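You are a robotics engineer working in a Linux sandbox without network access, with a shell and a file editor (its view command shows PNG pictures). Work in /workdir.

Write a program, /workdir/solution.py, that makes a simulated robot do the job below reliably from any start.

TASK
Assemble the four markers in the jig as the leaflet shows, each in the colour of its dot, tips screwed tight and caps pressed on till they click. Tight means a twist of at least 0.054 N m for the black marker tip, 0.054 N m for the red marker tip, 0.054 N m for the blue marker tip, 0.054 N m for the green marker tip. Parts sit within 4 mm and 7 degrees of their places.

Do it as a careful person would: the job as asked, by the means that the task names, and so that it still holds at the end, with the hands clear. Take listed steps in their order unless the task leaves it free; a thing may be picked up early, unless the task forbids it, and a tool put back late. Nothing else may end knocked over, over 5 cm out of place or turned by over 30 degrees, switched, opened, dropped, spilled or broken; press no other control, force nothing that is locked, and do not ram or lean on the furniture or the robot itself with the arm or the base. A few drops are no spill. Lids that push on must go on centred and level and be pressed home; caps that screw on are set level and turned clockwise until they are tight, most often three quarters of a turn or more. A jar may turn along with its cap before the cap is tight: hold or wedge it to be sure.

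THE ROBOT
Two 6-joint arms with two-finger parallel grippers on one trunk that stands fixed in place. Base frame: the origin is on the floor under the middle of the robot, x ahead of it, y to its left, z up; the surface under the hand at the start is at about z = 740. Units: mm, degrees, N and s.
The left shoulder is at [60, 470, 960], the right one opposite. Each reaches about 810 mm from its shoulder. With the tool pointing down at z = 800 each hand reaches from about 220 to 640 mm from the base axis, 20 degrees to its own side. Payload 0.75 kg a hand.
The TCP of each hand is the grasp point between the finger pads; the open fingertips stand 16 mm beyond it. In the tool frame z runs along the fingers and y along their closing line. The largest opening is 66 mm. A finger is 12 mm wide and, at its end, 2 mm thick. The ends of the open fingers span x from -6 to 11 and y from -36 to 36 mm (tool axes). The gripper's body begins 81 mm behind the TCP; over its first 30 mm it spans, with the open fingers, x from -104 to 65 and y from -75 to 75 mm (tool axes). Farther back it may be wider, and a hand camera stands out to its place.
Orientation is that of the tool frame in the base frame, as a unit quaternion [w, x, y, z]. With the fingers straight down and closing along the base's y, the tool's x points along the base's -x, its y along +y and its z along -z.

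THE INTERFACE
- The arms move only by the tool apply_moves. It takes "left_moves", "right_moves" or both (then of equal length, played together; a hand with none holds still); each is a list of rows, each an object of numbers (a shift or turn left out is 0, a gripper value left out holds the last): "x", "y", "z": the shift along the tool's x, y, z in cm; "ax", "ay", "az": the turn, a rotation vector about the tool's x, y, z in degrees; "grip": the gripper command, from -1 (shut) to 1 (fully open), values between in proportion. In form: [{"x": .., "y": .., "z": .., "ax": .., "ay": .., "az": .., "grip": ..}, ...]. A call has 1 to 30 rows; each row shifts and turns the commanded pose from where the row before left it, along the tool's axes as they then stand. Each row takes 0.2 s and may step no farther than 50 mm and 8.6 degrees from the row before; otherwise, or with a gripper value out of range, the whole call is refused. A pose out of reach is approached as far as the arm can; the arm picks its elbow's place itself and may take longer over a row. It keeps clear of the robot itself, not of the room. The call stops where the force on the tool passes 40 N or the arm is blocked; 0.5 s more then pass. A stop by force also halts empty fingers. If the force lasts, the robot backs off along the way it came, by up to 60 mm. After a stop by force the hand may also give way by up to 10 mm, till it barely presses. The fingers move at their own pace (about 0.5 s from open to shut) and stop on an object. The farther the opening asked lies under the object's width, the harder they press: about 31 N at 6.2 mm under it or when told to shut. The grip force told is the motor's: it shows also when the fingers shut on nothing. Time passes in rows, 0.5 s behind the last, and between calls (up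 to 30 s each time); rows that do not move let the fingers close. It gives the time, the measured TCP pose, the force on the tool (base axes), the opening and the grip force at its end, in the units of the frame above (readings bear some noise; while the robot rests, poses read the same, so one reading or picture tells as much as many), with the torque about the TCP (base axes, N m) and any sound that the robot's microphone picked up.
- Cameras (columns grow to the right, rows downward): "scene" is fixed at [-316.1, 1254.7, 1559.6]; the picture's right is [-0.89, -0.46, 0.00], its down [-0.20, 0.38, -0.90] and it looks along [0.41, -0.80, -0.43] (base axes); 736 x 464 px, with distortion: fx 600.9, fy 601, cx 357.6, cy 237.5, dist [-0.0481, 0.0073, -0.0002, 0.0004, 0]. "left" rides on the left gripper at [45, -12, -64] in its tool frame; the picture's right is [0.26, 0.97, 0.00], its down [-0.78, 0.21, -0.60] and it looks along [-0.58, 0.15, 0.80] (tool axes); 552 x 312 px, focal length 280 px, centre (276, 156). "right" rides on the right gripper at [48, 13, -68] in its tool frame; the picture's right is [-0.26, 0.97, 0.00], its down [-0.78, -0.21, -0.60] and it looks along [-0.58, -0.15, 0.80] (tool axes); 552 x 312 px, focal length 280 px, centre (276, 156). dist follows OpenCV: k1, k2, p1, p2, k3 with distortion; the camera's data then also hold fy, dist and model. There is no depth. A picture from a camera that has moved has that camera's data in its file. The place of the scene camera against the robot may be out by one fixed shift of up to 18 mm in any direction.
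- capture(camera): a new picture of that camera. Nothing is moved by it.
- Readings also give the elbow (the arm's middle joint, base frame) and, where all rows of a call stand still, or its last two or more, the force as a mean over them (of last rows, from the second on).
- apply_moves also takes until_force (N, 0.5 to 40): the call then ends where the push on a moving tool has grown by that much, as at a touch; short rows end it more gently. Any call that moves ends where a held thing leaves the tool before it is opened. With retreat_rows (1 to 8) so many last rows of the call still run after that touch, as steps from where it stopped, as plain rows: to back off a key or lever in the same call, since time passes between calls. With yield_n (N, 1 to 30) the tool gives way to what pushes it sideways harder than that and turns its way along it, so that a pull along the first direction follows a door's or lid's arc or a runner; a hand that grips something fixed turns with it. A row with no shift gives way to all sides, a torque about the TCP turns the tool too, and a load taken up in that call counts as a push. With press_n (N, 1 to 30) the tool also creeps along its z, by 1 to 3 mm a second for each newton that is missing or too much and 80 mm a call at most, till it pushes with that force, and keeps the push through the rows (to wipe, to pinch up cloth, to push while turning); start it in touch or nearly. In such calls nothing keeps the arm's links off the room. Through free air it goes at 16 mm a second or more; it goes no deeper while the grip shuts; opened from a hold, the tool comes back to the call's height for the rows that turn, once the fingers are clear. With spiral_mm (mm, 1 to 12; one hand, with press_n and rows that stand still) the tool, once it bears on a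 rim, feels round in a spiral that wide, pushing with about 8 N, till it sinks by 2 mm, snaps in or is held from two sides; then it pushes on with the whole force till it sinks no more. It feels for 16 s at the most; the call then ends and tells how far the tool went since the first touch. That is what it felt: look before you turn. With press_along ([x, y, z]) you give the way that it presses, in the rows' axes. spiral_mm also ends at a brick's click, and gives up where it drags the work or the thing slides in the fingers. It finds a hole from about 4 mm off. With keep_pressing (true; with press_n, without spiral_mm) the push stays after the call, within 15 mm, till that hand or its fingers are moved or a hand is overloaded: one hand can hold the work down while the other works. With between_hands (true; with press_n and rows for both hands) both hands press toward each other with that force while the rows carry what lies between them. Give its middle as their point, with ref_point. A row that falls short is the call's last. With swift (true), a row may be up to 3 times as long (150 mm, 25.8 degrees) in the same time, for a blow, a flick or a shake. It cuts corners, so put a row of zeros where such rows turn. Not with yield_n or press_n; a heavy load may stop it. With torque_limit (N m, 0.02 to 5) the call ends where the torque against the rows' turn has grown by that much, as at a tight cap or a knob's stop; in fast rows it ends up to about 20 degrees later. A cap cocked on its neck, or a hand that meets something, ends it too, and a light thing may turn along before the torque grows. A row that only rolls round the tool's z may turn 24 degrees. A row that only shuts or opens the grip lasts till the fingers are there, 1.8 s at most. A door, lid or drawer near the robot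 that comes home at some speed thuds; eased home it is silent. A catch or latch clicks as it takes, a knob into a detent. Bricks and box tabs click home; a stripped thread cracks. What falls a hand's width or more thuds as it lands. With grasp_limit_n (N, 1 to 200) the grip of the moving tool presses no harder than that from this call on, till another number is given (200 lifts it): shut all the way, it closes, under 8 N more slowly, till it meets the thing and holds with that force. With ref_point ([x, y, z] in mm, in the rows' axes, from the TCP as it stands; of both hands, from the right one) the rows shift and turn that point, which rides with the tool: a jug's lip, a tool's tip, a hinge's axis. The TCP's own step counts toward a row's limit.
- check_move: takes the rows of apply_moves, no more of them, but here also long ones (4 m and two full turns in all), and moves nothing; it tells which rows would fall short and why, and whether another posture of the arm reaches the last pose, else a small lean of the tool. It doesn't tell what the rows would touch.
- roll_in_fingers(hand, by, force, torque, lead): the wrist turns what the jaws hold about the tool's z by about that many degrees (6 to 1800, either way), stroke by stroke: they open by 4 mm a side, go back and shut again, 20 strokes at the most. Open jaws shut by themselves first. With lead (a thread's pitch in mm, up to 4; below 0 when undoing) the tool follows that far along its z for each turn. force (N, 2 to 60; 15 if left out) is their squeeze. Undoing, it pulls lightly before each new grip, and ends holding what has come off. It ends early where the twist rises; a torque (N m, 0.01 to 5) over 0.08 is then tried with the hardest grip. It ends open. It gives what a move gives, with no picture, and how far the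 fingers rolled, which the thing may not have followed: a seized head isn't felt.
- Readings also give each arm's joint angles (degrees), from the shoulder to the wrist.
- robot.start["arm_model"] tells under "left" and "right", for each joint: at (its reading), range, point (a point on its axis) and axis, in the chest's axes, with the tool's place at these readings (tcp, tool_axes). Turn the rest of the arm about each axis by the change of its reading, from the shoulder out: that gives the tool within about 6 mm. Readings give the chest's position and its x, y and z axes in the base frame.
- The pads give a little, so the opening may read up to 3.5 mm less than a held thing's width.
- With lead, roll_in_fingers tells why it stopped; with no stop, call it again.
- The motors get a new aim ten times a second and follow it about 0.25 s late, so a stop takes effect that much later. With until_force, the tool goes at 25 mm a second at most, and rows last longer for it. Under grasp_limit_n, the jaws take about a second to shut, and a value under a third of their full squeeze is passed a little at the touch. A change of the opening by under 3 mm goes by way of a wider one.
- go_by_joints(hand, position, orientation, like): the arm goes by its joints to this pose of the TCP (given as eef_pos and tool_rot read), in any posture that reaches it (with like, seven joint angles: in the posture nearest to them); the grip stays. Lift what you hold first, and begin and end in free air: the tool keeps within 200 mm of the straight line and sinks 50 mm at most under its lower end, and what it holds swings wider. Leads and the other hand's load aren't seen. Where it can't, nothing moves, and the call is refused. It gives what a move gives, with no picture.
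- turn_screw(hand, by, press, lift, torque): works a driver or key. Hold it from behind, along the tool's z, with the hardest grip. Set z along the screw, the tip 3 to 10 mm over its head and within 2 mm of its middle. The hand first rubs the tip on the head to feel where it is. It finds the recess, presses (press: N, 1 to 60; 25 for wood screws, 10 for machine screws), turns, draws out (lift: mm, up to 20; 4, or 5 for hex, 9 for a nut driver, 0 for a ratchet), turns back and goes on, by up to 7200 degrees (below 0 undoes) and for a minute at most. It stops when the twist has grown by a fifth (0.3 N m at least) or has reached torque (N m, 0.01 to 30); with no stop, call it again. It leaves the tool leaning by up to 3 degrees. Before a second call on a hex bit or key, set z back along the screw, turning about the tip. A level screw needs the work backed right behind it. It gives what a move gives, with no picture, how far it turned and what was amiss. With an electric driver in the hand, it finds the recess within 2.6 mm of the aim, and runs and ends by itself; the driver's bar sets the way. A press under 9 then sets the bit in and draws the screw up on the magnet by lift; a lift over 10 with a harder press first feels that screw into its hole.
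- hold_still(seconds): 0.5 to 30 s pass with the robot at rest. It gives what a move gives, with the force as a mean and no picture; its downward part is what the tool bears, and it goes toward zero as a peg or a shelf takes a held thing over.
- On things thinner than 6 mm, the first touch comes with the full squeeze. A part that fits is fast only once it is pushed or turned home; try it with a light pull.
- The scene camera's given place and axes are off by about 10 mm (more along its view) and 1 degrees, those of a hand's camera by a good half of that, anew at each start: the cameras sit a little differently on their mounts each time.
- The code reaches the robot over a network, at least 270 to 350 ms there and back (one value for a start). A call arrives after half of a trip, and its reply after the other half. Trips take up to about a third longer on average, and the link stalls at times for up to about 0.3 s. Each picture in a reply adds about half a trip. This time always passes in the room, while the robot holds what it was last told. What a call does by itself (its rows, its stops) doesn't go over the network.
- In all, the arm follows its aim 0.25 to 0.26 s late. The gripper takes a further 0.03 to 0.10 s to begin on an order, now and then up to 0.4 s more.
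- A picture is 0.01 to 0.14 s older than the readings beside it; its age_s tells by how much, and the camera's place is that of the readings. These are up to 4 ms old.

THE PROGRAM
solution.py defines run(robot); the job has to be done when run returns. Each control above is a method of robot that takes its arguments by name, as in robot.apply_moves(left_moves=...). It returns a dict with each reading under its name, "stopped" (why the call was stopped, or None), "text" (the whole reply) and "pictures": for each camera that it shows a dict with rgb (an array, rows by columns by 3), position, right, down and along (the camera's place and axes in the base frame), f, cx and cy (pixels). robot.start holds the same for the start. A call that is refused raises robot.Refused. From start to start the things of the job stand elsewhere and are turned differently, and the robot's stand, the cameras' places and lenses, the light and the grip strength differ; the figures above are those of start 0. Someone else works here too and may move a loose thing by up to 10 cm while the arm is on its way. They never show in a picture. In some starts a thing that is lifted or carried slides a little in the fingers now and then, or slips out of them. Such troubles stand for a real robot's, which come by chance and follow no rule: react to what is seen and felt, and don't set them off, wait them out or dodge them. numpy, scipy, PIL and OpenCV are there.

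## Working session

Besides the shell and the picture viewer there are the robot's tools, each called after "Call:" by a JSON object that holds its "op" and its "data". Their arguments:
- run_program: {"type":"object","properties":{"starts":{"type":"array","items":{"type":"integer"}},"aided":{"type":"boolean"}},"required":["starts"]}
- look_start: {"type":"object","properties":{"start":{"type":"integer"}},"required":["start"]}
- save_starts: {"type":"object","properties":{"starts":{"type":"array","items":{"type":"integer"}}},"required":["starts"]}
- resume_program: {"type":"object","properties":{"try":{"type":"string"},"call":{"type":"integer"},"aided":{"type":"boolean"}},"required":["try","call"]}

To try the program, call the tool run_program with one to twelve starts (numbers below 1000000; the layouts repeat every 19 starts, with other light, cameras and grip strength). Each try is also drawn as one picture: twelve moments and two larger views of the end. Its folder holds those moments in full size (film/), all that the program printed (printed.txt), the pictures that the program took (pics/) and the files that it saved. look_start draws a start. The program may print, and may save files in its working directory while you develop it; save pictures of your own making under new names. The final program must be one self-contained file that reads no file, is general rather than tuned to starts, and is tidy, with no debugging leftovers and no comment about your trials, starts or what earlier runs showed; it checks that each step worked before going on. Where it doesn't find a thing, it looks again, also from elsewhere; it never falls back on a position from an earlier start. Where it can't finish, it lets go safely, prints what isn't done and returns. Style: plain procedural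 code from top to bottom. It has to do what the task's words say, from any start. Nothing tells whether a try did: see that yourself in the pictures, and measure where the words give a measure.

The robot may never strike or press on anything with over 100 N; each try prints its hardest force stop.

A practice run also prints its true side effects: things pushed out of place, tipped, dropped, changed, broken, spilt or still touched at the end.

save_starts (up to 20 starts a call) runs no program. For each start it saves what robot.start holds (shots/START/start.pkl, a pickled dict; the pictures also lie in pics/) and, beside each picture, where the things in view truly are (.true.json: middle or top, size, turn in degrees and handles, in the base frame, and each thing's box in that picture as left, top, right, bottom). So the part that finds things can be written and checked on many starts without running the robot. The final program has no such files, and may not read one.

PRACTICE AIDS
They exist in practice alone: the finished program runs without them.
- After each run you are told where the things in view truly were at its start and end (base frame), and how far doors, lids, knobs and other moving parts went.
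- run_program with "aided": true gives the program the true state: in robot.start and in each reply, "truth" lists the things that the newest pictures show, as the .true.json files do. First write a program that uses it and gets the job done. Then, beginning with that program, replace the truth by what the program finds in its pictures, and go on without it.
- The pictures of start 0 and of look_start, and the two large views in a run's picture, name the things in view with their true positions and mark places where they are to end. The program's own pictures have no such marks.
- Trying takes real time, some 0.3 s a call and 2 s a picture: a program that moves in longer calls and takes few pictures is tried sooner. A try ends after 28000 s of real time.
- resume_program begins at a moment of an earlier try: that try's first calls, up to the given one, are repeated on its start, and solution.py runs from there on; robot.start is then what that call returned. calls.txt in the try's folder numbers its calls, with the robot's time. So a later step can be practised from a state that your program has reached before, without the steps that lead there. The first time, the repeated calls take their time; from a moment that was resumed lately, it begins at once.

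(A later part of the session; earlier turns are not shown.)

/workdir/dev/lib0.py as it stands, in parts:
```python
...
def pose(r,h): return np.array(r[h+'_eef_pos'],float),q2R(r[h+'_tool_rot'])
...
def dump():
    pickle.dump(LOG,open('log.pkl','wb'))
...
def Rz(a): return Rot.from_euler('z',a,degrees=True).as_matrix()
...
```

View /workdir/dev/m.png

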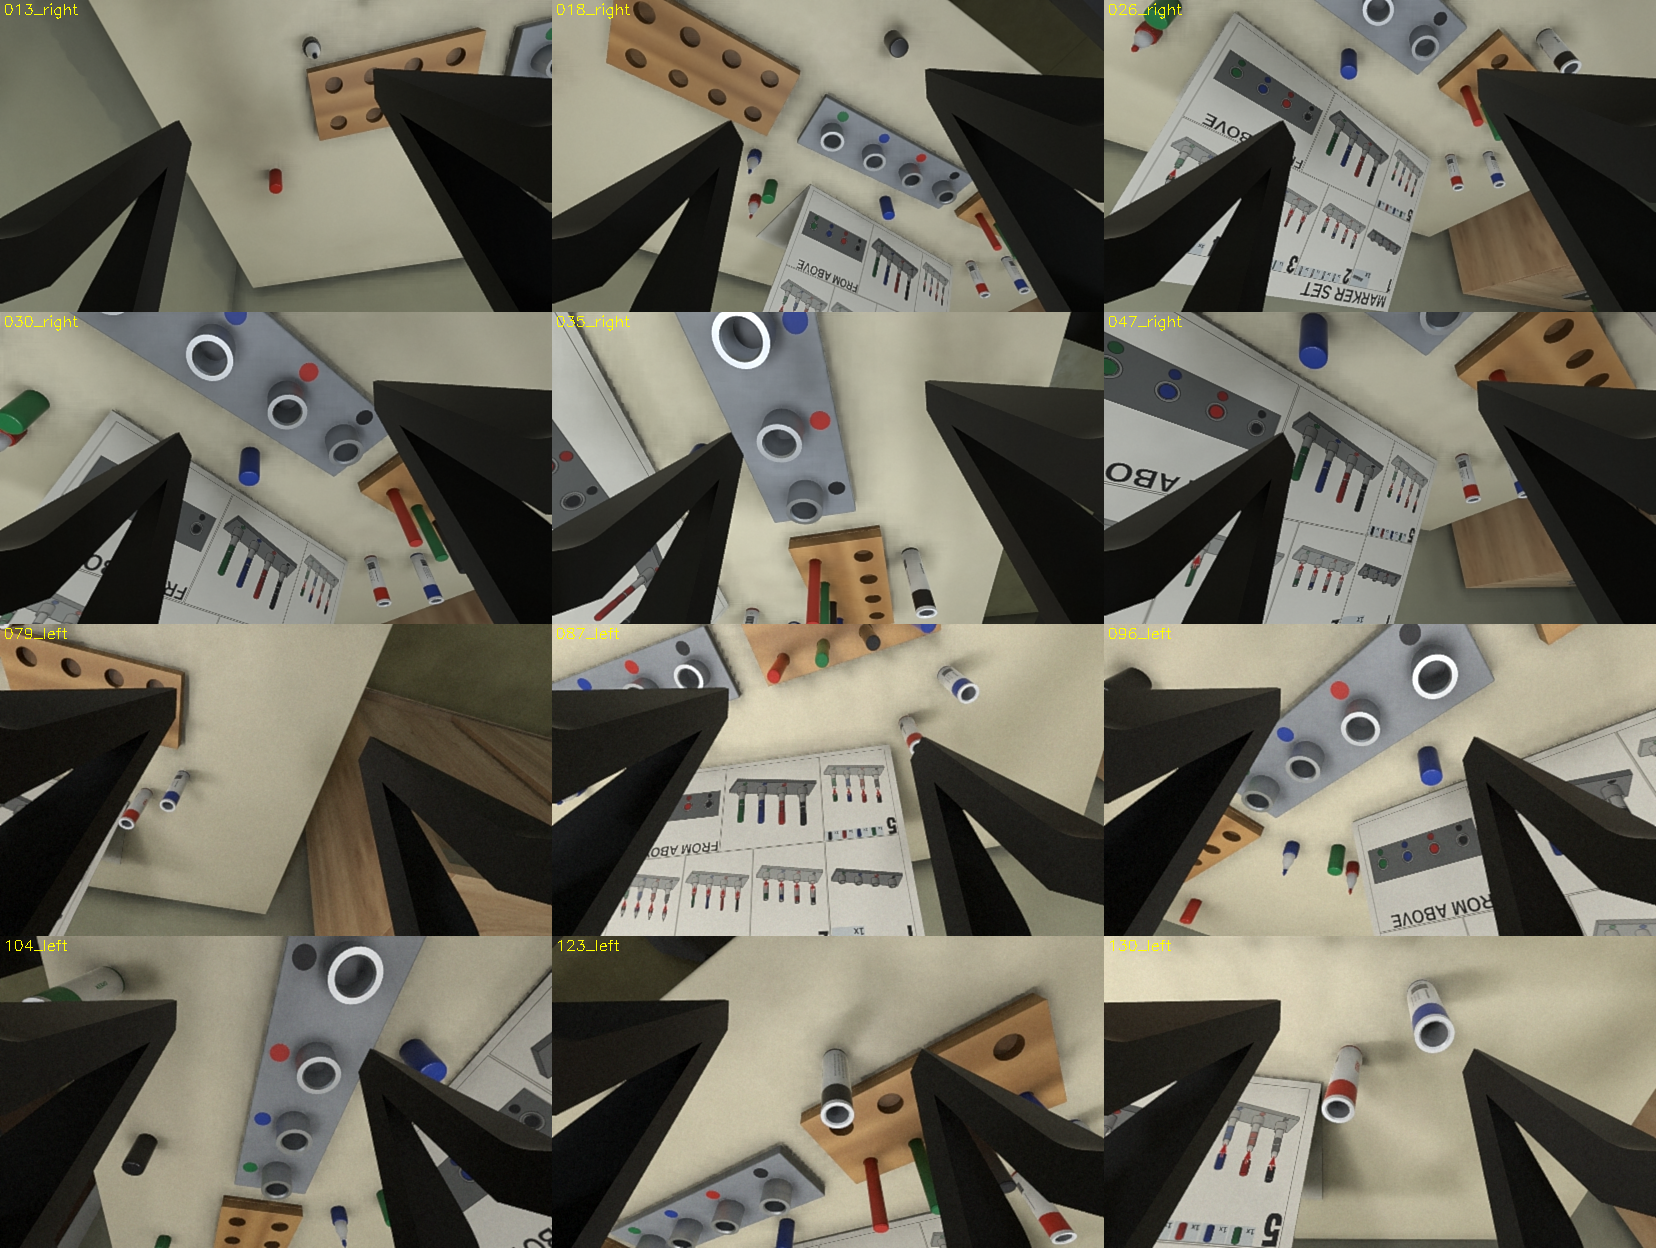

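```bash
cd /workdir; python3 -c "
import cv2,numpy as np
def crop(f,x,y,s=60,k=3.4):
    im=cv2.imread(f);im=cv2.copyMakeBorder(im,100,100,100,100,0)
    return cv2.resize(im[y-s+100:y+s+100,x-s+100:x+s+100],(400,400),interpolation=cv2.INTER_CUBIC)
P='runs/005_start15/pics/';Q='runs/003_start3/pics/'
a=[crop(P+'130_left.png',325,80,45),crop(P+'130_left.png',238,150,45),crop(P+'104_left.png',350,45,45),crop(P+'104_left.png',312,130,45)]
b=[crop(Q+'020_right.png',293,50,40),crop(Q+'020_right.png',320,225,45),crop(Q+'015_left.png',140,55,55),crop('shots/1/pics/000_scene.png',313,420,48)]
cv2.imwrite('dev/m.png',np.vstack([np.hstack(a),np.hstack(b)]))"
```

```text
(no output)
```

View /workdir/dev/m.png

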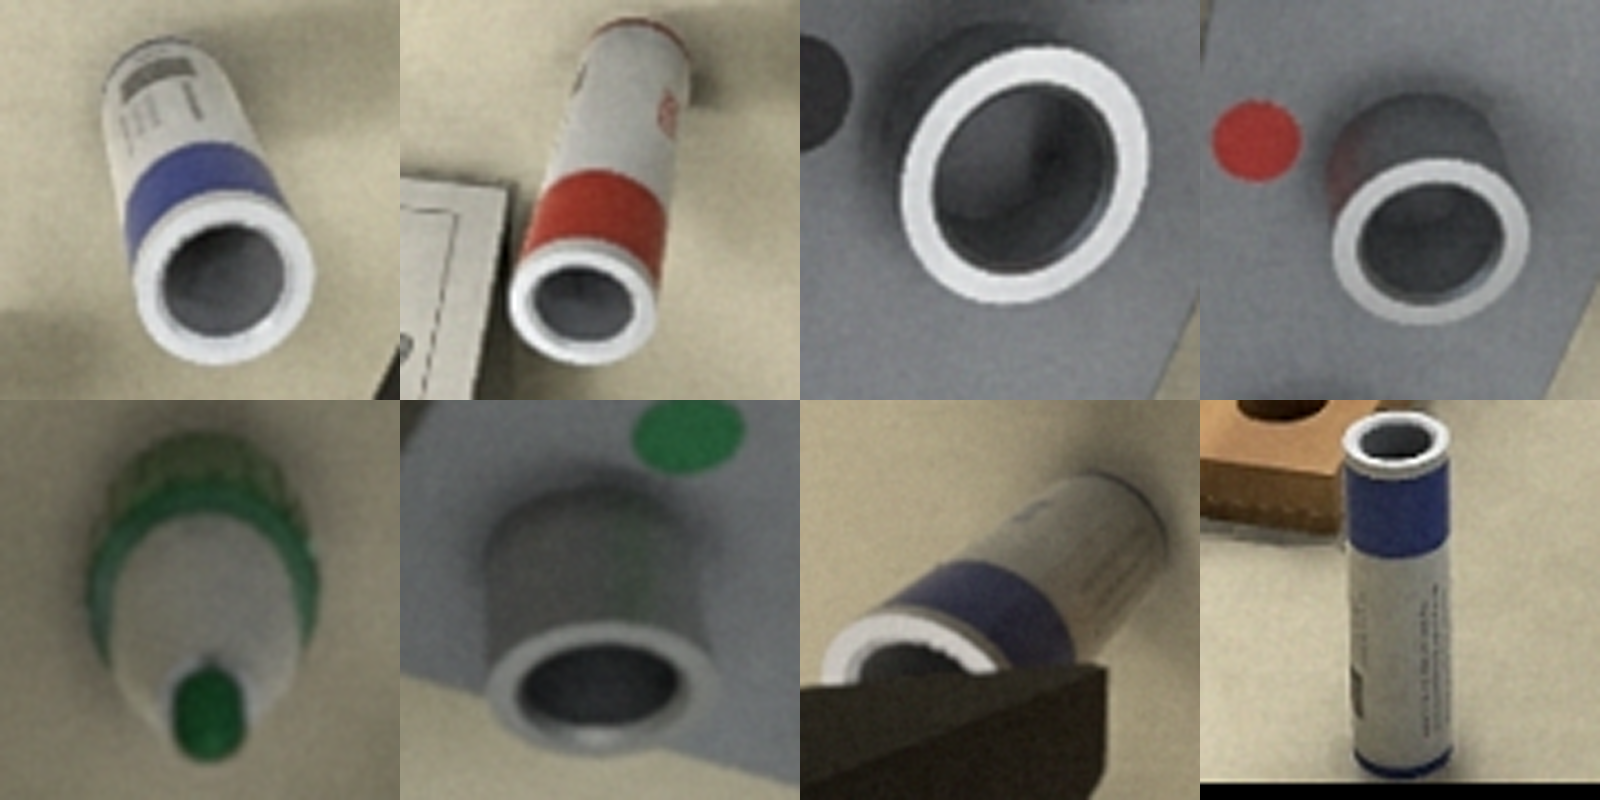

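```bash
cd /workdir; cat > dev/vis0.py <<'E'
import sys;sys.path.insert(0,'/workdir/dev')
from lib0 import *
import cv2,json
np.set_printoptions(suppress=True,linewidth=200,precision=2)
NONE,INK,WHITE,BORE,GREY,RIM,PLATE,BEVEL=range(8)
SHAPE={
'barrel':[[0,0,INK],[0,10.5,INK],[3,11,WHITE],[57,11,INK],[75,11,WHITE],[78,11,WHITE],[78,7.8,BORE],[3,7.5,BORE],[3,0,0]],
'core':[[0,0,INK],[0,7,INK],[86,7,INK],[86,0,0]],
'tip':[[0,0,BORE],[0,10.5,INK],[18,10.5,INK],[18,8.5,WHITE],[28,8.5,WHITE],[42,4,WHITE],[42,2.5,INK],[51,2,INK],[52,0,0]],
'cap':[[0,0,BORE],[0,11.5,INK],[41,11,INK],[41,0,0]],
'socket':[[12,17,GREY],[42,16.5,RIM],[42,12.5,BORE],[12,11.5,BORE],[12,0,0]],
'dot':[[12.2,8,INK],[12.2,0,0]]}
COL=['black','red','blue','green']
JIG=dict(pitch=75.,sy=10.,dy=-25.,top=12.,hx=150.,hy=45.)
Z=np.array([0,0,1.])
def cam_of(p): return dict(p=np.array(p['position'],float),R=Rot.from_matrix(np.array([p['right'],p['down'],p['along']]).T).as_matrix(),f=p['f'],c=np.array([p['cx'],p['cy']])-0.5,rgb=p['rgb'])
def proj(cam,X):
    Y=(X-cam['p'])@cam['R'];return Y[...,:2]/np.maximum(Y[...,2:],1)*cam['f']+cam['c']
def rays(cam,uv):
    d=np.c_[(uv-cam['c'])/cam['f'],np.ones(len(uv))]@cam['R'].T
    return d/np.linalg.norm(d,axis=1)[:,None]
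def jig_bodies(o,R):
    B=[dict(kind='plate',o=o,R=R,col=None)]
    for i,c in enumerate(COL):
        B.append(dict(kind='socket',o=o+R@[(i-1.5)*JIG['pitch'],JIG['sy'],0],R=R,col=c))
        B.append(dict(kind='dot',o=o+R@[(i-1.5)*JIG['pitch'],JIG['dy'],0],R=R,col=c))
    return B
def trace(cam,bodies,uv):
    D=rays(cam,uv);best=np.full(len(D),np.inf);lab=np.zeros(len(D),int);who=np.full(len(D),-1)
    for k,b in enumerate(bodies):
        e=(cam['p']-b['o'])@b['R'];d=D@b['R']
        def take(t,ok,m):
            ok=ok&(t>0)&(t<best);best[ok]=t[ok];lab[ok]=m;who[ok]=k
        if b['kind']=='plate':
            t=(JIG['top']-e[2])/d[:,2];P=e+t[:,None]*d
            take(t,(abs(P[:,0])<JIG['hx'])&(abs(P[:,1])<JIG['hy']),PLATE);continue
        s=SHAPE[b['kind']];A=d[:,0]**2+d[:,1]**2;Bq=d[:,:2]@e[:2];C=e[:2]@e[:2]
        for (z0,r0,m),(z1,r1,_) in zip(s,s[1:]):
            if abs(z0-z1)<1e-6:
                t=(z0-e[2])/d[:,2];rr=A*t*t+2*Bq*t+C
                take(t,(rr>=min(r0,r1)**2)&(rr<=max(r0,r1)**2),m)
            else:
                g=(r1-r0)/(z1-z0);re=r0+g*(e[2]-z0)
                a=A-(g*d[:,2])**2;bb=Bq-re*g*d[:,2];disc=bb*bb-a*(C-re*re);sq=np.sqrt(np.maximum(disc,0))
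                for t in ((-bb-sq)/a,(-bb+sq)/a):
                    z=e[2]+t*d[:,2];take(t,(disc>0)&(z>=min(z0,z1))&(z<=max(z0,z1)),m)
    return lab,who
def outline(cam,b):
    """points, tangents, meta(vertex a, vertex b, weight of b)"""
    e=(cam['p']-b['o'])@b['R'];P=[];T=[];M=[]
    if b['kind']=='plate':
        c=np.array([[1,1,0],[-1,1,0],[-1,-1,0],[1,-1,0],[1,1,0]])*[JIG['hx'],JIG['hy'],0]+[0,0,JIG['top']]
        for a,bb in zip(c,c[1:]):
            n=int(np.linalg.norm(bb-a)/8);w=(np.arange(n)+.5)/n
            P.append(a+w[:,None]*(bb-a));T.append(np.tile((bb-a)/np.linalg.norm(bb-a),(n,1)));M.append(np.zeros((n,3)))
    else:
        s=SHAPE[b['kind']]
        for i,(z,r,_) in enumerate(s):
            if r>0:
                n=int(r*3)+4;a=np.arange(n)*2*np.pi/n
                P.append(np.c_[r*np.cos(a),r*np.sin(a),np.full(n,z)]);T.append(np.c_[-np.sin(a),np.cos(a),0*a]);M.append(np.tile([i,i,0],(n,1)))
        for i,((z0,r0,m),(z1,r1,_)) in enumerate(zip(s,s[1:])):
            if z1>z0+1:
                c=(r0+(r1-r0)/(z1-z0)*(e[2]-z0))/np.hypot(*e[:2])
                if abs(c)<1:
                    for a in np.arctan2(e[1],e[0])+np.array([-1,1])*np.arccos(c):
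                        n=int((z1-z0)/2)+1;w=(np.arange(n)+.5)/n
                        p0=np.array([r0*np.cos(a),r0*np.sin(a),z0]);p1=np.array([r1*np.cos(a),r1*np.sin(a),z1])
                        P.append(p0+w[:,None]*(p1-p0));T.append(np.tile((p1-p0)/np.linalg.norm(p1-p0),(n,1)));M.append(np.c_[np.full(n,i),np.full(n,i+1),w])
    return np.vstack(P)@b['R'].T+b['o'],np.vstack(T)@b['R'].T,np.vstack(M)
def visible_edges(cam,bodies):
    O=[outline(cam,b) for b in bodies]
    X,T,M=[np.vstack([o[i] for o in O]) for i in range(3)];own=np.concatenate([np.full(len(o[0]),k) for k,o in enumerate(O)])
    uv=proj(cam,X);t=proj(cam,X+.1*T)-uv;n=t[:,::-1]*[1,-1]/(np.linalg.norm(t,axis=1)[:,None]+1e-9)
    H,W=cam['rgb'].shape[:2]
    ok=(uv>4).all(1)&(uv<[W-5,H-5]).all(1)
    if 'mask' in cam: ok[ok]=~cam['mask'][uv[ok,1].astype(int),uv[ok,0].astype(int)]
    X,M,own,uv,n=X[ok],M[ok],own[ok],uv[ok],n[ok]
    lab,who=trace(cam,bodies,np.vstack([uv+s*n for s in (-2,-.2,.2,2)]))
    lab=lab.reshape(4,-1);who=who.reshape(4,-1)
    ok=(lab[0]==lab[1])&(lab[2]==lab[3])&(lab[1]!=lab[2])&((who[1]==own)|(who[2]==own))&(lab[1]!=BEVEL)&(lab[2]!=BEVEL)
    return dict(X=X[ok],M=M[ok],own=own[ok],uv=uv[ok],n=n[ok],la=lab[1][ok],lb=lab[2][ok],wa=who[1][ok],wb=who[2][ok])
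def truth_bodies(L):
    T={}
    for t,r in L:
        if isinstance(r,dict):
            for th in r.get('truth',[]): T[th['name']]=th
    B=[]
    for n,t in T.items():
        o=np.array([*t['centre'][:2],t['foot_top_z'][0]])
        if n=='marker jig': B+=jig_bodies(o,Rz(t['yaw']))
        else: B.append(dict(kind=n.split()[-1],col=n.split()[0],o=o,R=np.eye(3)))
    return B
def draw(cam,uv,k=2,good=None):
    im=cv2.resize(cam['rgb'][...,::-1].astype(np.uint8),None,fx=k,fy=k,interpolation=cv2.INTER_CUBIC)
    for i,p in enumerate(uv): cv2.circle(im,tuple(np.round(((p+.5)*k-.5)*16).astype(int)),12,(0,255,255) if good is None or good[i] else (255,0,255),-1,cv2.LINE_AA,4)
    return im
def sheet(ims,cols,f='/workdir/dev/m.png'):
    ims=list(ims)
    while len(ims)%cols: ims.append(np.zeros_like(ims[0]))
    cv2.imwrite(f,np.vstack([np.hstack(ims[i:i+cols]) for i in range(0,len(ims),cols)]))
def views(L):
    last=None
    for t,r in L:
        if isinstance(r,dict):
            if 'left_eef_pos' in r: last=r
            for h,p in r.get('pictures',{}).items():
                if h!='scene': yield t,h,cam_of(p),last
E
cat > dev/an2.py <<'E'
from vis0 import *
ims=[]
for s in (15,3):
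  L=pickle.load(open(f'runs/005_start{s}/log.pkl','rb'));B=truth_bodies(L);V=list(views(L))
  for i in (8,13,40,51):
    t,h,cam,r=V[i];E=visible_edges(cam,B);ims.append(draw(cam,E['uv'],1.4))
    p,R=pose(r,h);print(h,(cam['p']-p)@R,(R.T@cam['R']).T.round(3).tolist(),cam['f'],cam['c'])
sheet(ims,2)
E
python3 dev/an2.py
```

```text
right [ 47.67  12.52 -67.68] [[-0.256, 0.967, 0.001], [-0.776, -0.205, -0.596], [-0.576, -0.153, 0.803]] 279.8 [275.5 155.5]
right [ 48.08  12.56 -66.12] [[-0.256, 0.967, 0.001], [-0.776, -0.205, -0.596], [-0.576, -0.153, 0.803]] 279.8 [275.5 155.5]
left [ 47.48 -13.47 -66.86] [[0.255, 0.967, 0.0], [-0.776, 0.205, -0.597], [-0.577, 0.152, 0.803]] 279.8 [275.5 155.5]
left [ 47.7  -13.31 -67.51] [[0.257, 0.966, -0.001], [-0.776, 0.206, -0.596], [-0.576, 0.154, 0.803]] 279.8 [275.5 155.5]
right [ 47.37  12.63 -67.82] [[-0.254, 0.967, 0.001], [-0.777, -0.204, -0.596], [-0.576, -0.153, 0.803]] 279.8 [275.5 155.5]
right [ 47.48  12.6  -67.48] [[-0.254, 0.967, 0.002], [-0.777, -0.203, -0.595], [-0.576, -0.153, 0.803]] 279.8 [275.5 155.5]
left [ 47.43 -11.69 -66.93] [[0.257, 0.966, 0.001], [-0.776, 0.207, -0.595], [-0.576, 0.152, 0.803]] 279.8 [275.5 155.5]
left [ 47.39 -12.23 -67.36] [[0.258, 0.966, 0.002], [-0.774, 0.208, -0.598], [-0.578, 0.152, 0.801]] 279.8 [275.5 155.5]
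```

View /workdir/dev/m.png

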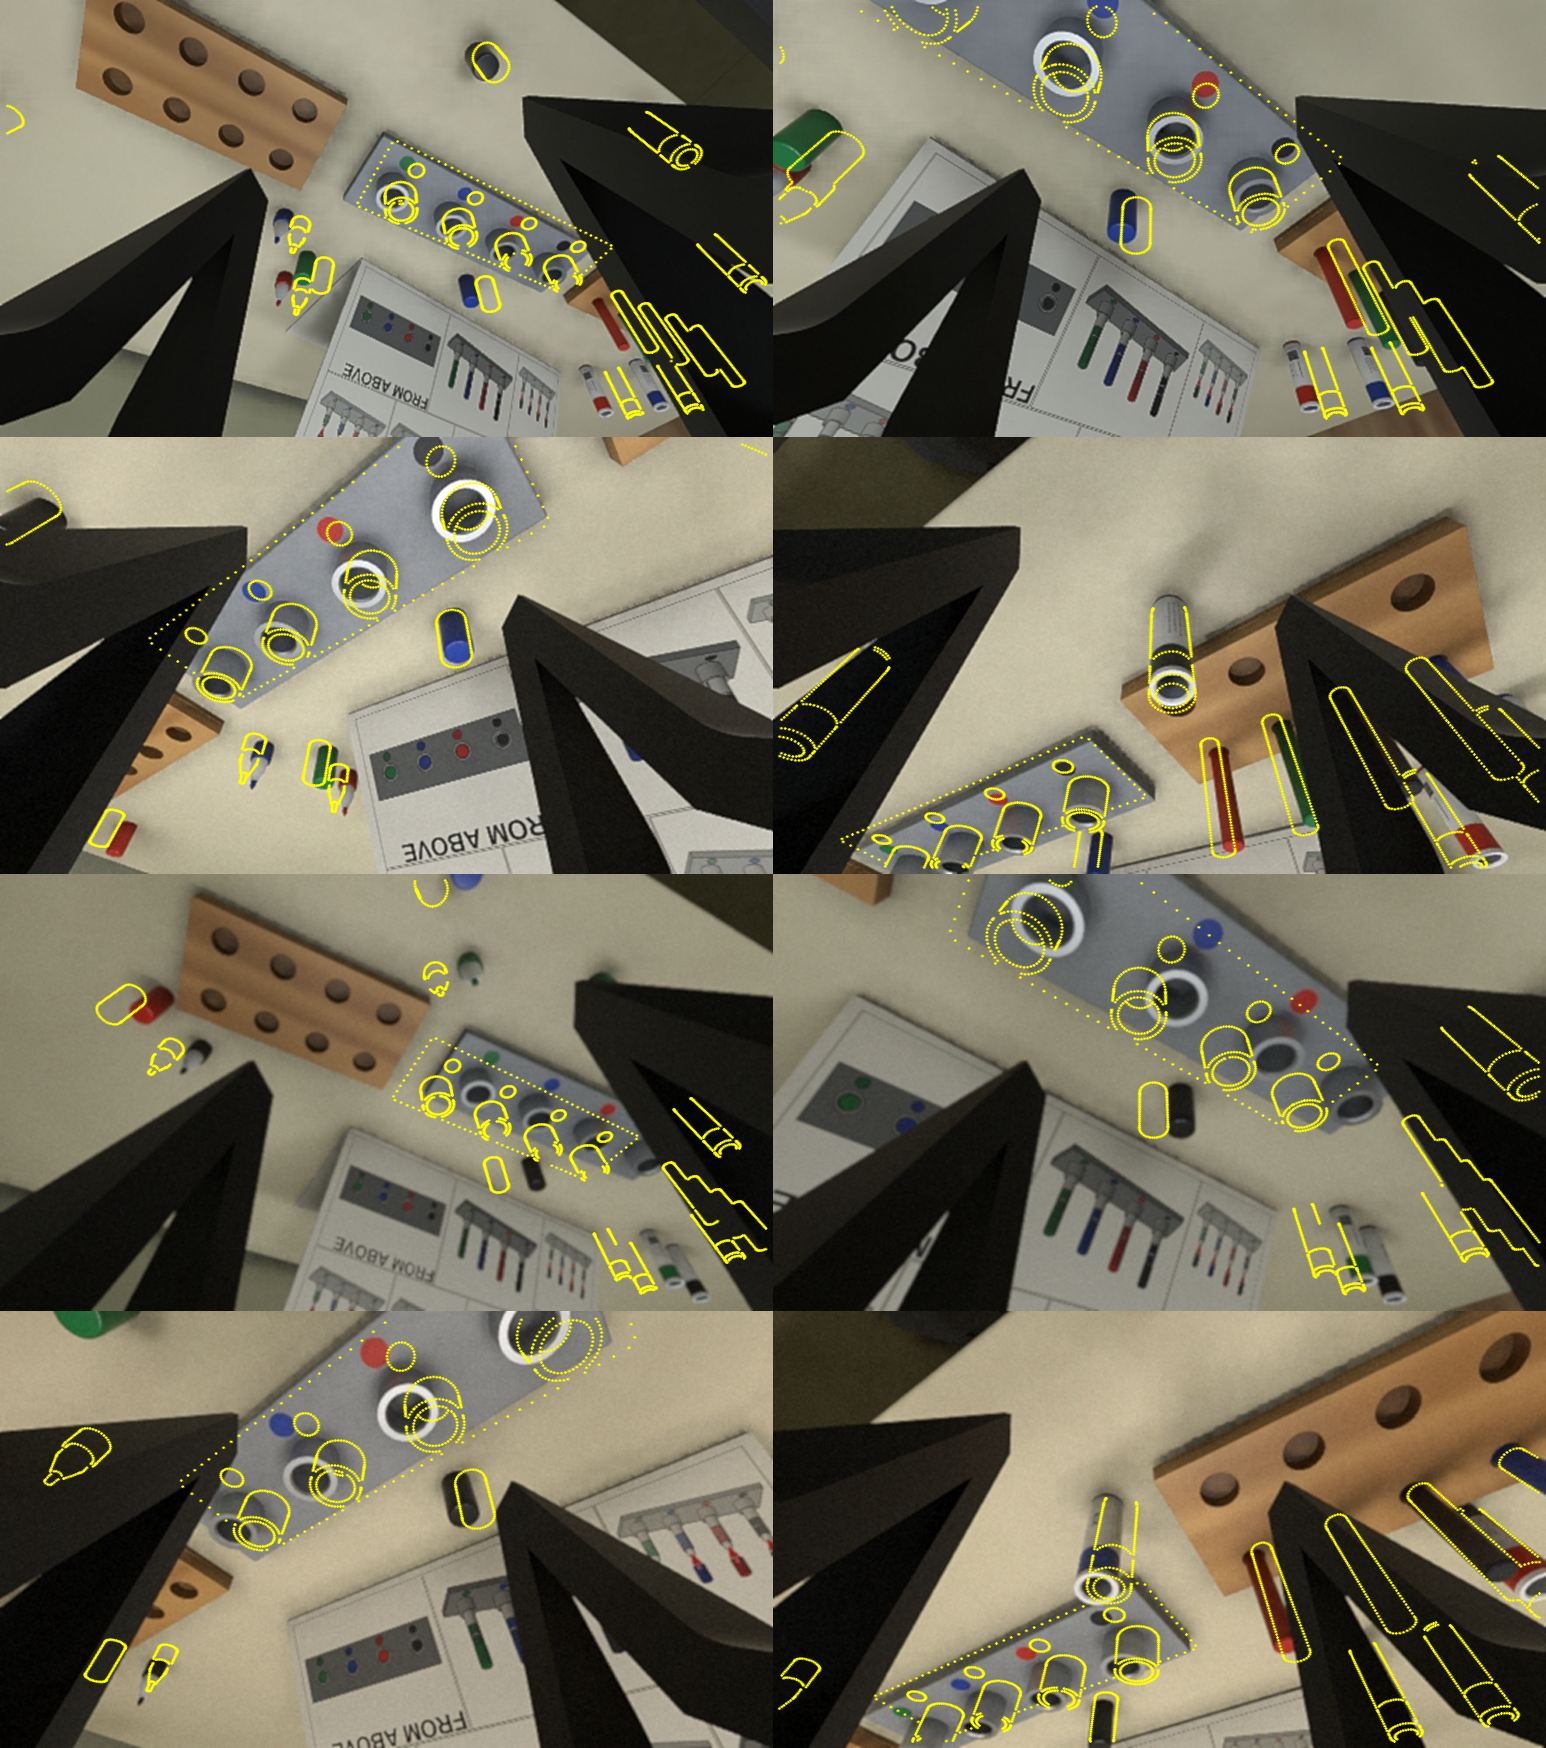

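```bash
cd /workdir; cat >> dev/vis0.py <<'E'
def prepare(cam):
    im=cv2.GaussianBlur(cam['rgb'].astype(np.float32),(0,0),0.7)
    cam['im']=im
    lum=im.mean(2);lg=np.log(im+8)
    r=lg[...,0]-lg[...,1];b=lg[...,2]-lg[...,1]
    ref=np.percentile(lum,85)
    cam['ref']=ref
    cl=lambda x:np.clip(x,0,1).astype(np.float32)
    cam['like']=dict(red=cl((r+0.5*b-0.2)/0.5),green=cl((np.minimum(-r-0.1,-b+0.1))/0.35),blue=cl((b-0.1)/0.4),black=cl((0.5-im.max(2)/ref)/0.3))
def sample(im,uv): 
    uv=uv.astype(np.float32)
    return cv2.remap(im,uv[...,0],uv[...,1],cv2.INTER_LINEAR,borderMode=cv2.BORDER_REPLICATE)
def find_edges(cam,bodies,E,reach):
    t=np.arange(-reach-2,reach+2.01,0.5)
    uv=E['uv'][:,None]+t[None,:,None]*E['n'][:,None]
    I=sample(cam['im'],uv)/cam['ref']
    g=np.linalg.norm(I[:,6:-2]-I[:,2:-6],axis=2)
    lum=I.mean(2);dl=lum[:,8:]-lum[:,:-8]
    gate=np.ones_like(g)
    bright={WHITE:2,RIM:2,BORE:0,GREY:1,PLATE:1}
    for a in bright:
        for b in bright:
            if bright[a]!=bright[b]:
                m=(E['la']==a)&(E['lb']==b);gate[m]=np.sign(bright[b]-bright[a])*dl[m]>0
    cols=np.array([b['col'] for b in bodies]+[None])
    for c in COL:
        s=((E['lb']==INK)&(cols[E['wb']]==c))*1.-((E['la']==INK)&(cols[E['wa']]==c))
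        m=s!=0
        if m.any():
            k=sample(cam['like'][c],uv[m]);gate[m]=np.clip(s[m,None]*(k[:,8:]-k[:,:-8])/0.3,0,1)
    peak=np.zeros_like(g);peak[:,1:-1]=(g[:,1:-1]>=g[:,:-2])&(g[:,1:-1]>g[:,2:])
    tt=t[4:-4];sc=np.minimum(g,0.25)/0.25*gate*peak
    i=np.clip(np.argmax(sc*np.exp(-.5*(tt/reach)**2),1),1,len(tt)-2);k=np.arange(len(i))
    a,b,c=g[k,i-1],g[k,i],g[k,i+1]
    off=tt[i]+0.5*np.clip(0.5*(a-c)/(a-2*b+c-1e-9),-1,1)
    w=sc[k,i];w[w<0.2]=0
    return off,w
def dproj(cam,X,n):
    Y=(X-cam['p'])@cam['R']
    return (np.c_[n,-(n*Y[:,:2]).sum(1)/Y[:,2]]*cam['f']/Y[:,2:])@cam['R'].T
def fit_cam(cam,bodies,sched=(12,10,8,6,5,4,3,3,2,2)):
    for reach in sched:
        E=visible_edges(cam,bodies)
        if len(E['X'])<20: return None
        off,w=find_edges(cam,bodies,E,reach)
        G=dproj(cam,E['X'],E['n']);J=-np.c_[G,np.cross(E['X']-cam['p'],G)]
        x=np.zeros(6)
        for it in range(5):
            res=off-J@x;W=w/(1+(res/(reach/4))**2)
            H=J.T@(W[:,None]*J)
            x=np.linalg.solve(H+np.diag([.1]*3+[3000]*3)*reach**2/8,J.T@(W*off))
        cam['p']=cam['p']+x[:3];cam['R']=Rot.from_rotvec(x[3:]).as_matrix()@cam['R']
    E.update(off=off,w=w,res=off-J@x,J=J,G=G,W=W,H=H)
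    return E
E
cat > dev/an3.py <<'E'
from vis0 import *
import copy
JIG['sy']=8;SHAPE['socket']=[[12,17,GREY],[36,17,RIM],[36,12.5,BORE],[12,11.5,BORE],[12,0,0]]
ALL=[]
for s in (3,7,15):
  L=pickle.load(open(f'runs/005_start{s}/log.pkl','rb'));B=truth_bodies(L);V=list(views(L))
  for h in ('left','right'):
    cams=[(c,r) for t,hh,c,r in V if hh==h and t=='cap']
    mx=np.percentile([cv2.GaussianBlur(c['rgb'].mean(2),(0,0),1) for c,r in cams],85,axis=0)
    mask=cv2.dilate((mx<75).astype(np.uint8),np.ones((7,7)))>0
    c0=[c for t,hh,c,r in V if hh==h][0];p0,R0=pose(L[0][1],h);mount=((c0['p']-p0)@R0,R0.T@c0['R'])
    yy,xx=np.mgrid[0:312:3,0:552:3];uv=np.c_[xx.ravel(),yy.ravel()].astype(float)
    # sample ink points
    pts=[]
    for c,r in cams:
        c['mask']=mask;prepare(c);c['p0']=c['p'].copy();c['R0']=c['R'].copy()
        c['soft']={k:cv2.GaussianBlur(c['like'][k]*~mask,(0,0),4) for k in COL[1:]}
    zc=dict(barrel=66,core=50,tip=10,cap=25,dot=12)
    P={k:np.array([b['o']+Z*zc[b['kind']] for b in B if b['col']==k and b['kind'] in zc]) for k in COL[1:]}
    def setx(x):
        for c,r in cams: c['R']=c['R0']@Rot.from_rotvec(x[:3],degrees=True).as_matrix();c['p']=c['p0']+c['R0']@x[3:]*3
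    def cost(x):
        setx(x);t=0
        for c,r in cams:
            for k in P:
                u=proj(c,P[k]);ok=(u>0).all(1)&(u<[551,311]).all(1)
                if ok.any(): t+=sample(c['soft'][k],u[ok][None]).sum()
        return -t
    from scipy.optimize import minimize
    x=min((np.array([a,b,0,0,0,0.]) for a in np.arange(-7,7.1,1.4) for b in np.arange(-7,7.1,1.4)),key=cost)
    x=minimize(cost,x,method='Nelder-Mead',options=dict(initial_simplex=np.vstack([x,x+np.eye(6)]),maxfev=600)).x;setx(x);print(s,h,x)
    for c,r in cams:
        del c['soft']
        E=fit_cam(c,B,(8,6,5,4,3,3,2))
        if E: ALL.append(dict(s=s,h=h,cam=c,r=r,B=B,mount=mount,E=E))
pickle.dump(ALL,open('dev/all.pkl','wb'))
sheet([draw(a['cam'],a['E']['uv'],1.4,a['E']['W']>.15) for a in ALL[5::17]],2)
E
time python3 dev/an3.py
```

```text
3 left [ 0.67  2.31  2.55 -0.17  1.54 -1.69]
3 right [-0.61 -3.98  0.03 -1.12 -0.6   3.31]
7 left [ -2.99   9.89   7.05 -13.57  -1.46   0.07]
7 right [-1.01  0.56 -1.67 -0.48  0.86 -1.09]
15 left [-0.04 -1.49  2.29  2.41  0.4  -0.13]
15 right [-0.58  2.68 -2.09 -1.85  1.53  0.24]
real	0m24.553s
user	0m22.335s
sys	0m2.292s
```

View /workdir/dev/m.png

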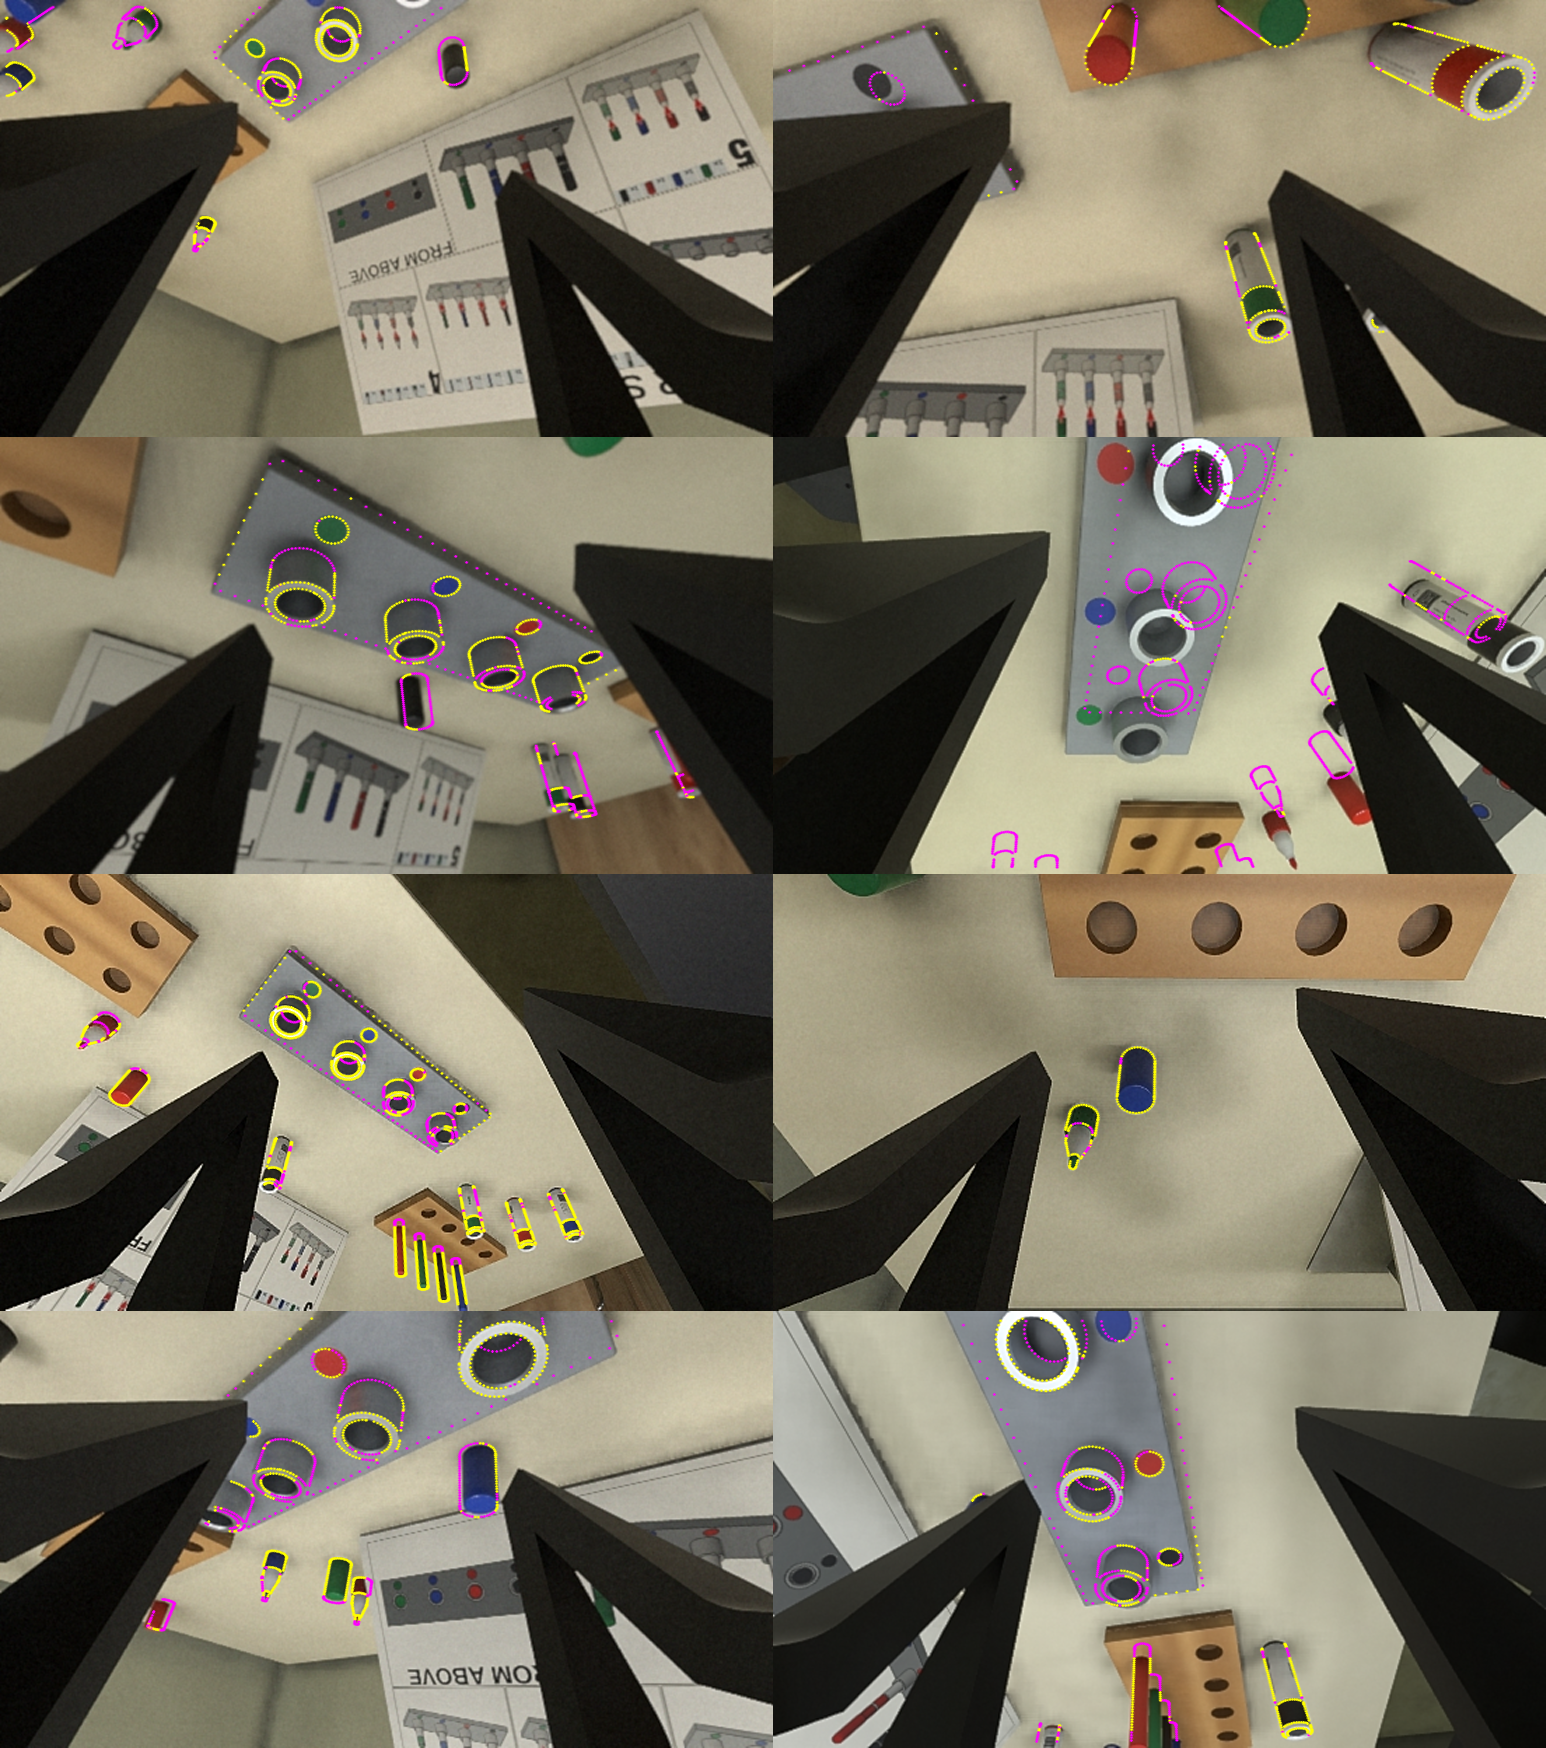

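```bash
cd /workdir; sed -i "s/^JIG\['sy'\]=8;.*/JIG['sy']=5;JIG['dy']=-29;SHAPE['socket']=[[12,17,GREY],[38,17,RIM],[38,12.5,BORE],[12.5,11.5,BORE],[12.5,0,0]]/; s/return -t$/return -t+0.03*(x[3:]**2).sum()*3/; s/for a in np.arange(-7,7.1,1.4) for b in np.arange(-7,7.1,1.4))/for a in np.arange(-5,5.1,1.25) for b in np.arange(-5,5.1,1.25) for g in (-4,0,4))/; s/\[a,b,0,0,0,0.\]/[a,b,g,0,0,0.]/" dev/an3.py; python3 dev/an3.py; cat > dev/an4.py <<'E'
from vis0 import *
import os
JIG['sy']=5;JIG['dy']=-29;SHAPE['socket']=[[12,17,GREY],[38,17,RIM],[38,12.5,BORE],[14.5,11.5,BORE],[14.5,0,0]]
SHAPE['core']=[[12,0,INK],[12,7,INK],[86,7,INK],[86,0,0]]
if os.path.exists('dev/shape.pkl'):
    a,b=pickle.load(open('dev/shape.pkl','rb'));JIG.update(a);SHAPE.update(b)
ALL=pickle.load(open('dev/all.pkl','rb'))
PAR=[('jig','pitch',0),('jig','sy',0),('jig','dy',0),('jig','top',0),('dot',0,[0,1]),('dot',1,[0]),('socket',0,[1,2]),('socket',1,[0]),('socket',1,[1]),('socket',1,[2]),
('barrel',0,[2]),('barrel',0,[3]),('barrel',0,[4]),('barrel',1,[2]),('barrel',1,[3,4]),('barrel',1,[5]),('barrel',1,[6]),('core',1,[1,2]),('core',0,[0,1]),('cap',1,[1]),('cap',1,[2]),
('tip',1,[1,2]),('tip',0,[2,3]),('tip',1,[3]),('tip',1,[4]),('tip',0,[5,6]),('tip',1,[5]),('tip',1,[6]),('tip',1,[7])]
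CAMS=sorted({(a['s'],a['h']) for a in ALL});N=len(PAR)+3*len(CAMS)
for it in range(int(sys.argv[1])):
    HH=np.zeros((N,N));bb=np.zeros(N);q=[]
    for a in ALL:
        pl=a['B'][0];assert pl['kind']=='plate'
        B=a['B']=jig_bodies(pl['o'],pl['R'])+a['B'][9:];cam=a['cam']
        E=fit_cam(cam,B,(5,3,2))
        if not E: a['q']=0;continue
        a['E']=E;a['q']=((abs(E['res'])<.8)&(E['w']>0)).mean();q.append(a['q'])
        if a['q']<.45: continue
        K=np.zeros((len(E['X']),N));kind=np.array([b['kind'] for b in B])[E['own']];G=E['G'];M=E['M']
        rad=E['X']-np.array([b['o'] for b in B])[E['own']];rad[:,2]=0;rad/=np.linalg.norm(rad,axis=1)[:,None]
        for j,(k,c,vs) in enumerate(PAR):
            if k=='jig':
                K[:,j]={'pitch':(G@pl['R'][:,0])*((E['own']-1)//2-1.5)*np.isin(kind,['dot','socket']),'sy':G@pl['R'][:,1]*(kind=='socket'),'dy':G@pl['R'][:,1]*(kind=='dot'),'top':G[:,2]*(kind=='plate')}[c]
            else: K[:,j]=(kind==k)*(np.isin(M[:,0],vs)*(1-M[:,2])+np.isin(M[:,1],vs)*M[:,2])*(G[:,2] if c==0 else (G*rad).sum(1))
        j=len(PAR)+3*CAMS.index((a['s'],a['h']))
        K[:,j]=((E['uv']-cam['c'])*E['n']).sum(1)/cam['f'];K[:,j+1:j+3]=E['n']
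        W=E['W'][:,None];J=E['J'];A=np.linalg.inv(J.T@(W*J)+1e-6*np.eye(6));C=K.T@(W*J)
        HH+=K.T@(W*K)-C@A@C.T;bb+=K.T@(W[:,0]*E['res'])-C@A@J.T@(W[:,0]*E['res'])
    x=np.linalg.solve(HH+np.eye(N)*1,bb)*1.5
    for j,(k,c,vs) in enumerate(PAR):
        if k=='jig': JIG[c]+=x[j]
        else:
            for v in vs: SHAPE[k][v][c]+=x[j]
    if it>=int(sys.argv[2]):
      for a in ALL:
        j=len(PAR)+3*CAMS.index((a['s'],a['h']));a['cam']['f']+=x[j];a['cam']['c']=a['cam']['c']+x[j+1:j+3]
    print(it,np.mean(q).round(3),np.mean(np.array(q)>.45).round(2))
print({k:round(float(v),2) for k,v in JIG.items()})
for k in SHAPE: print(k,np.round(SHAPE[k],2)[:,:2].tolist())
for c in CAMS:
    a=[a for a in ALL if (a['s'],a['h'])==c][0];print(c,a['cam']['f'],a['cam']['c'])
pickle.dump((JIG,SHAPE),open('dev/shape.pkl','wb'));pickle.dump(ALL,open('dev/all.pkl','wb'))
sheet([draw(a['cam'],a['E']['uv'],1.4,a['E']['W']>.15) for a in ALL[8::23]],2)
E
time python3 dev/an4.py 12 7
```

```text
3 left [ 0.42  2.03  2.2  -0.47  0.09 -0.26]
3 right [-1.11 -4.45  0.31  0.15 -1.77  3.24]
7 left [-2.04  6.39  8.62 -5.16  1.65  1.57]
7 right [-1.    0.39 -1.61 -0.12  0.14 -2.08]
15 left [ 0.53 -0.94  2.4   0.88  1.12 -0.45]
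15 right [-1.16  2.39 -1.96 -1.19 -0.21 -0.21]
0 0.589 0.85
1 0.684 0.93
2 0.771 0.94
3 0.806 0.94
4 0.814 0.94
5 0.815 0.94
6 0.817 0.94
7 0.817 0.94
8 0.819 0.94
9 0.819 0.94
10 0.819 0.94
11 0.82 0.94
{'pitch': 74.96, 'sy': -0.36, 'dy': -31.4, 'top': 15.06, 'hx': 150.0, 'hy': 45.0}
barrel [[0.0, 0.0], [0.0, 10.5], [0.76, 10.9], [56.37, 10.57], [74.84, 10.57], [78.0, 11.45], [78.0, 7.44], [3.0, 7.5], [3.0, 0.0]]
core [[11.72, 0.0], [11.72, 6.65], [86.0, 6.65], [86.0, 0.0]]
tip [[0.0, 0.0], [0.0, 10.51], [19.53, 10.51], [19.53, 7.97], [28.0, 8.17], [43.75, 2.78], [43.75, 2.98], [51.0, 1.56], [52.0, 0.0]]
cap [[0.0, 0.0], [0.0, 10.89], [41.0, 10.65], [41.0, 0.0]]
socket [[12.0, 16.89], [42.42, 17.1], [42.42, 12.64], [14.5, 11.5], [14.5, 0.0]]
dot [[16.62, 8.28], [16.62, 0.0]]
(3, 'left') 279.57328119959254 [274.67 156.33]
(3, 'right') 280.6138336274119 [275.27 155.75]
(7, 'left') 280.23119794819837 [274.84 156.82]
(7, 'right') 280.7016343757637 [275.42 155.07]
(15, 'left') 280.171349485793 [274.77 156.65]
(15, 'right') 281.1858266304254 [275.21 155.65]
real	1m15.374s
user	2m20.428s
sys	0m1.034s
```

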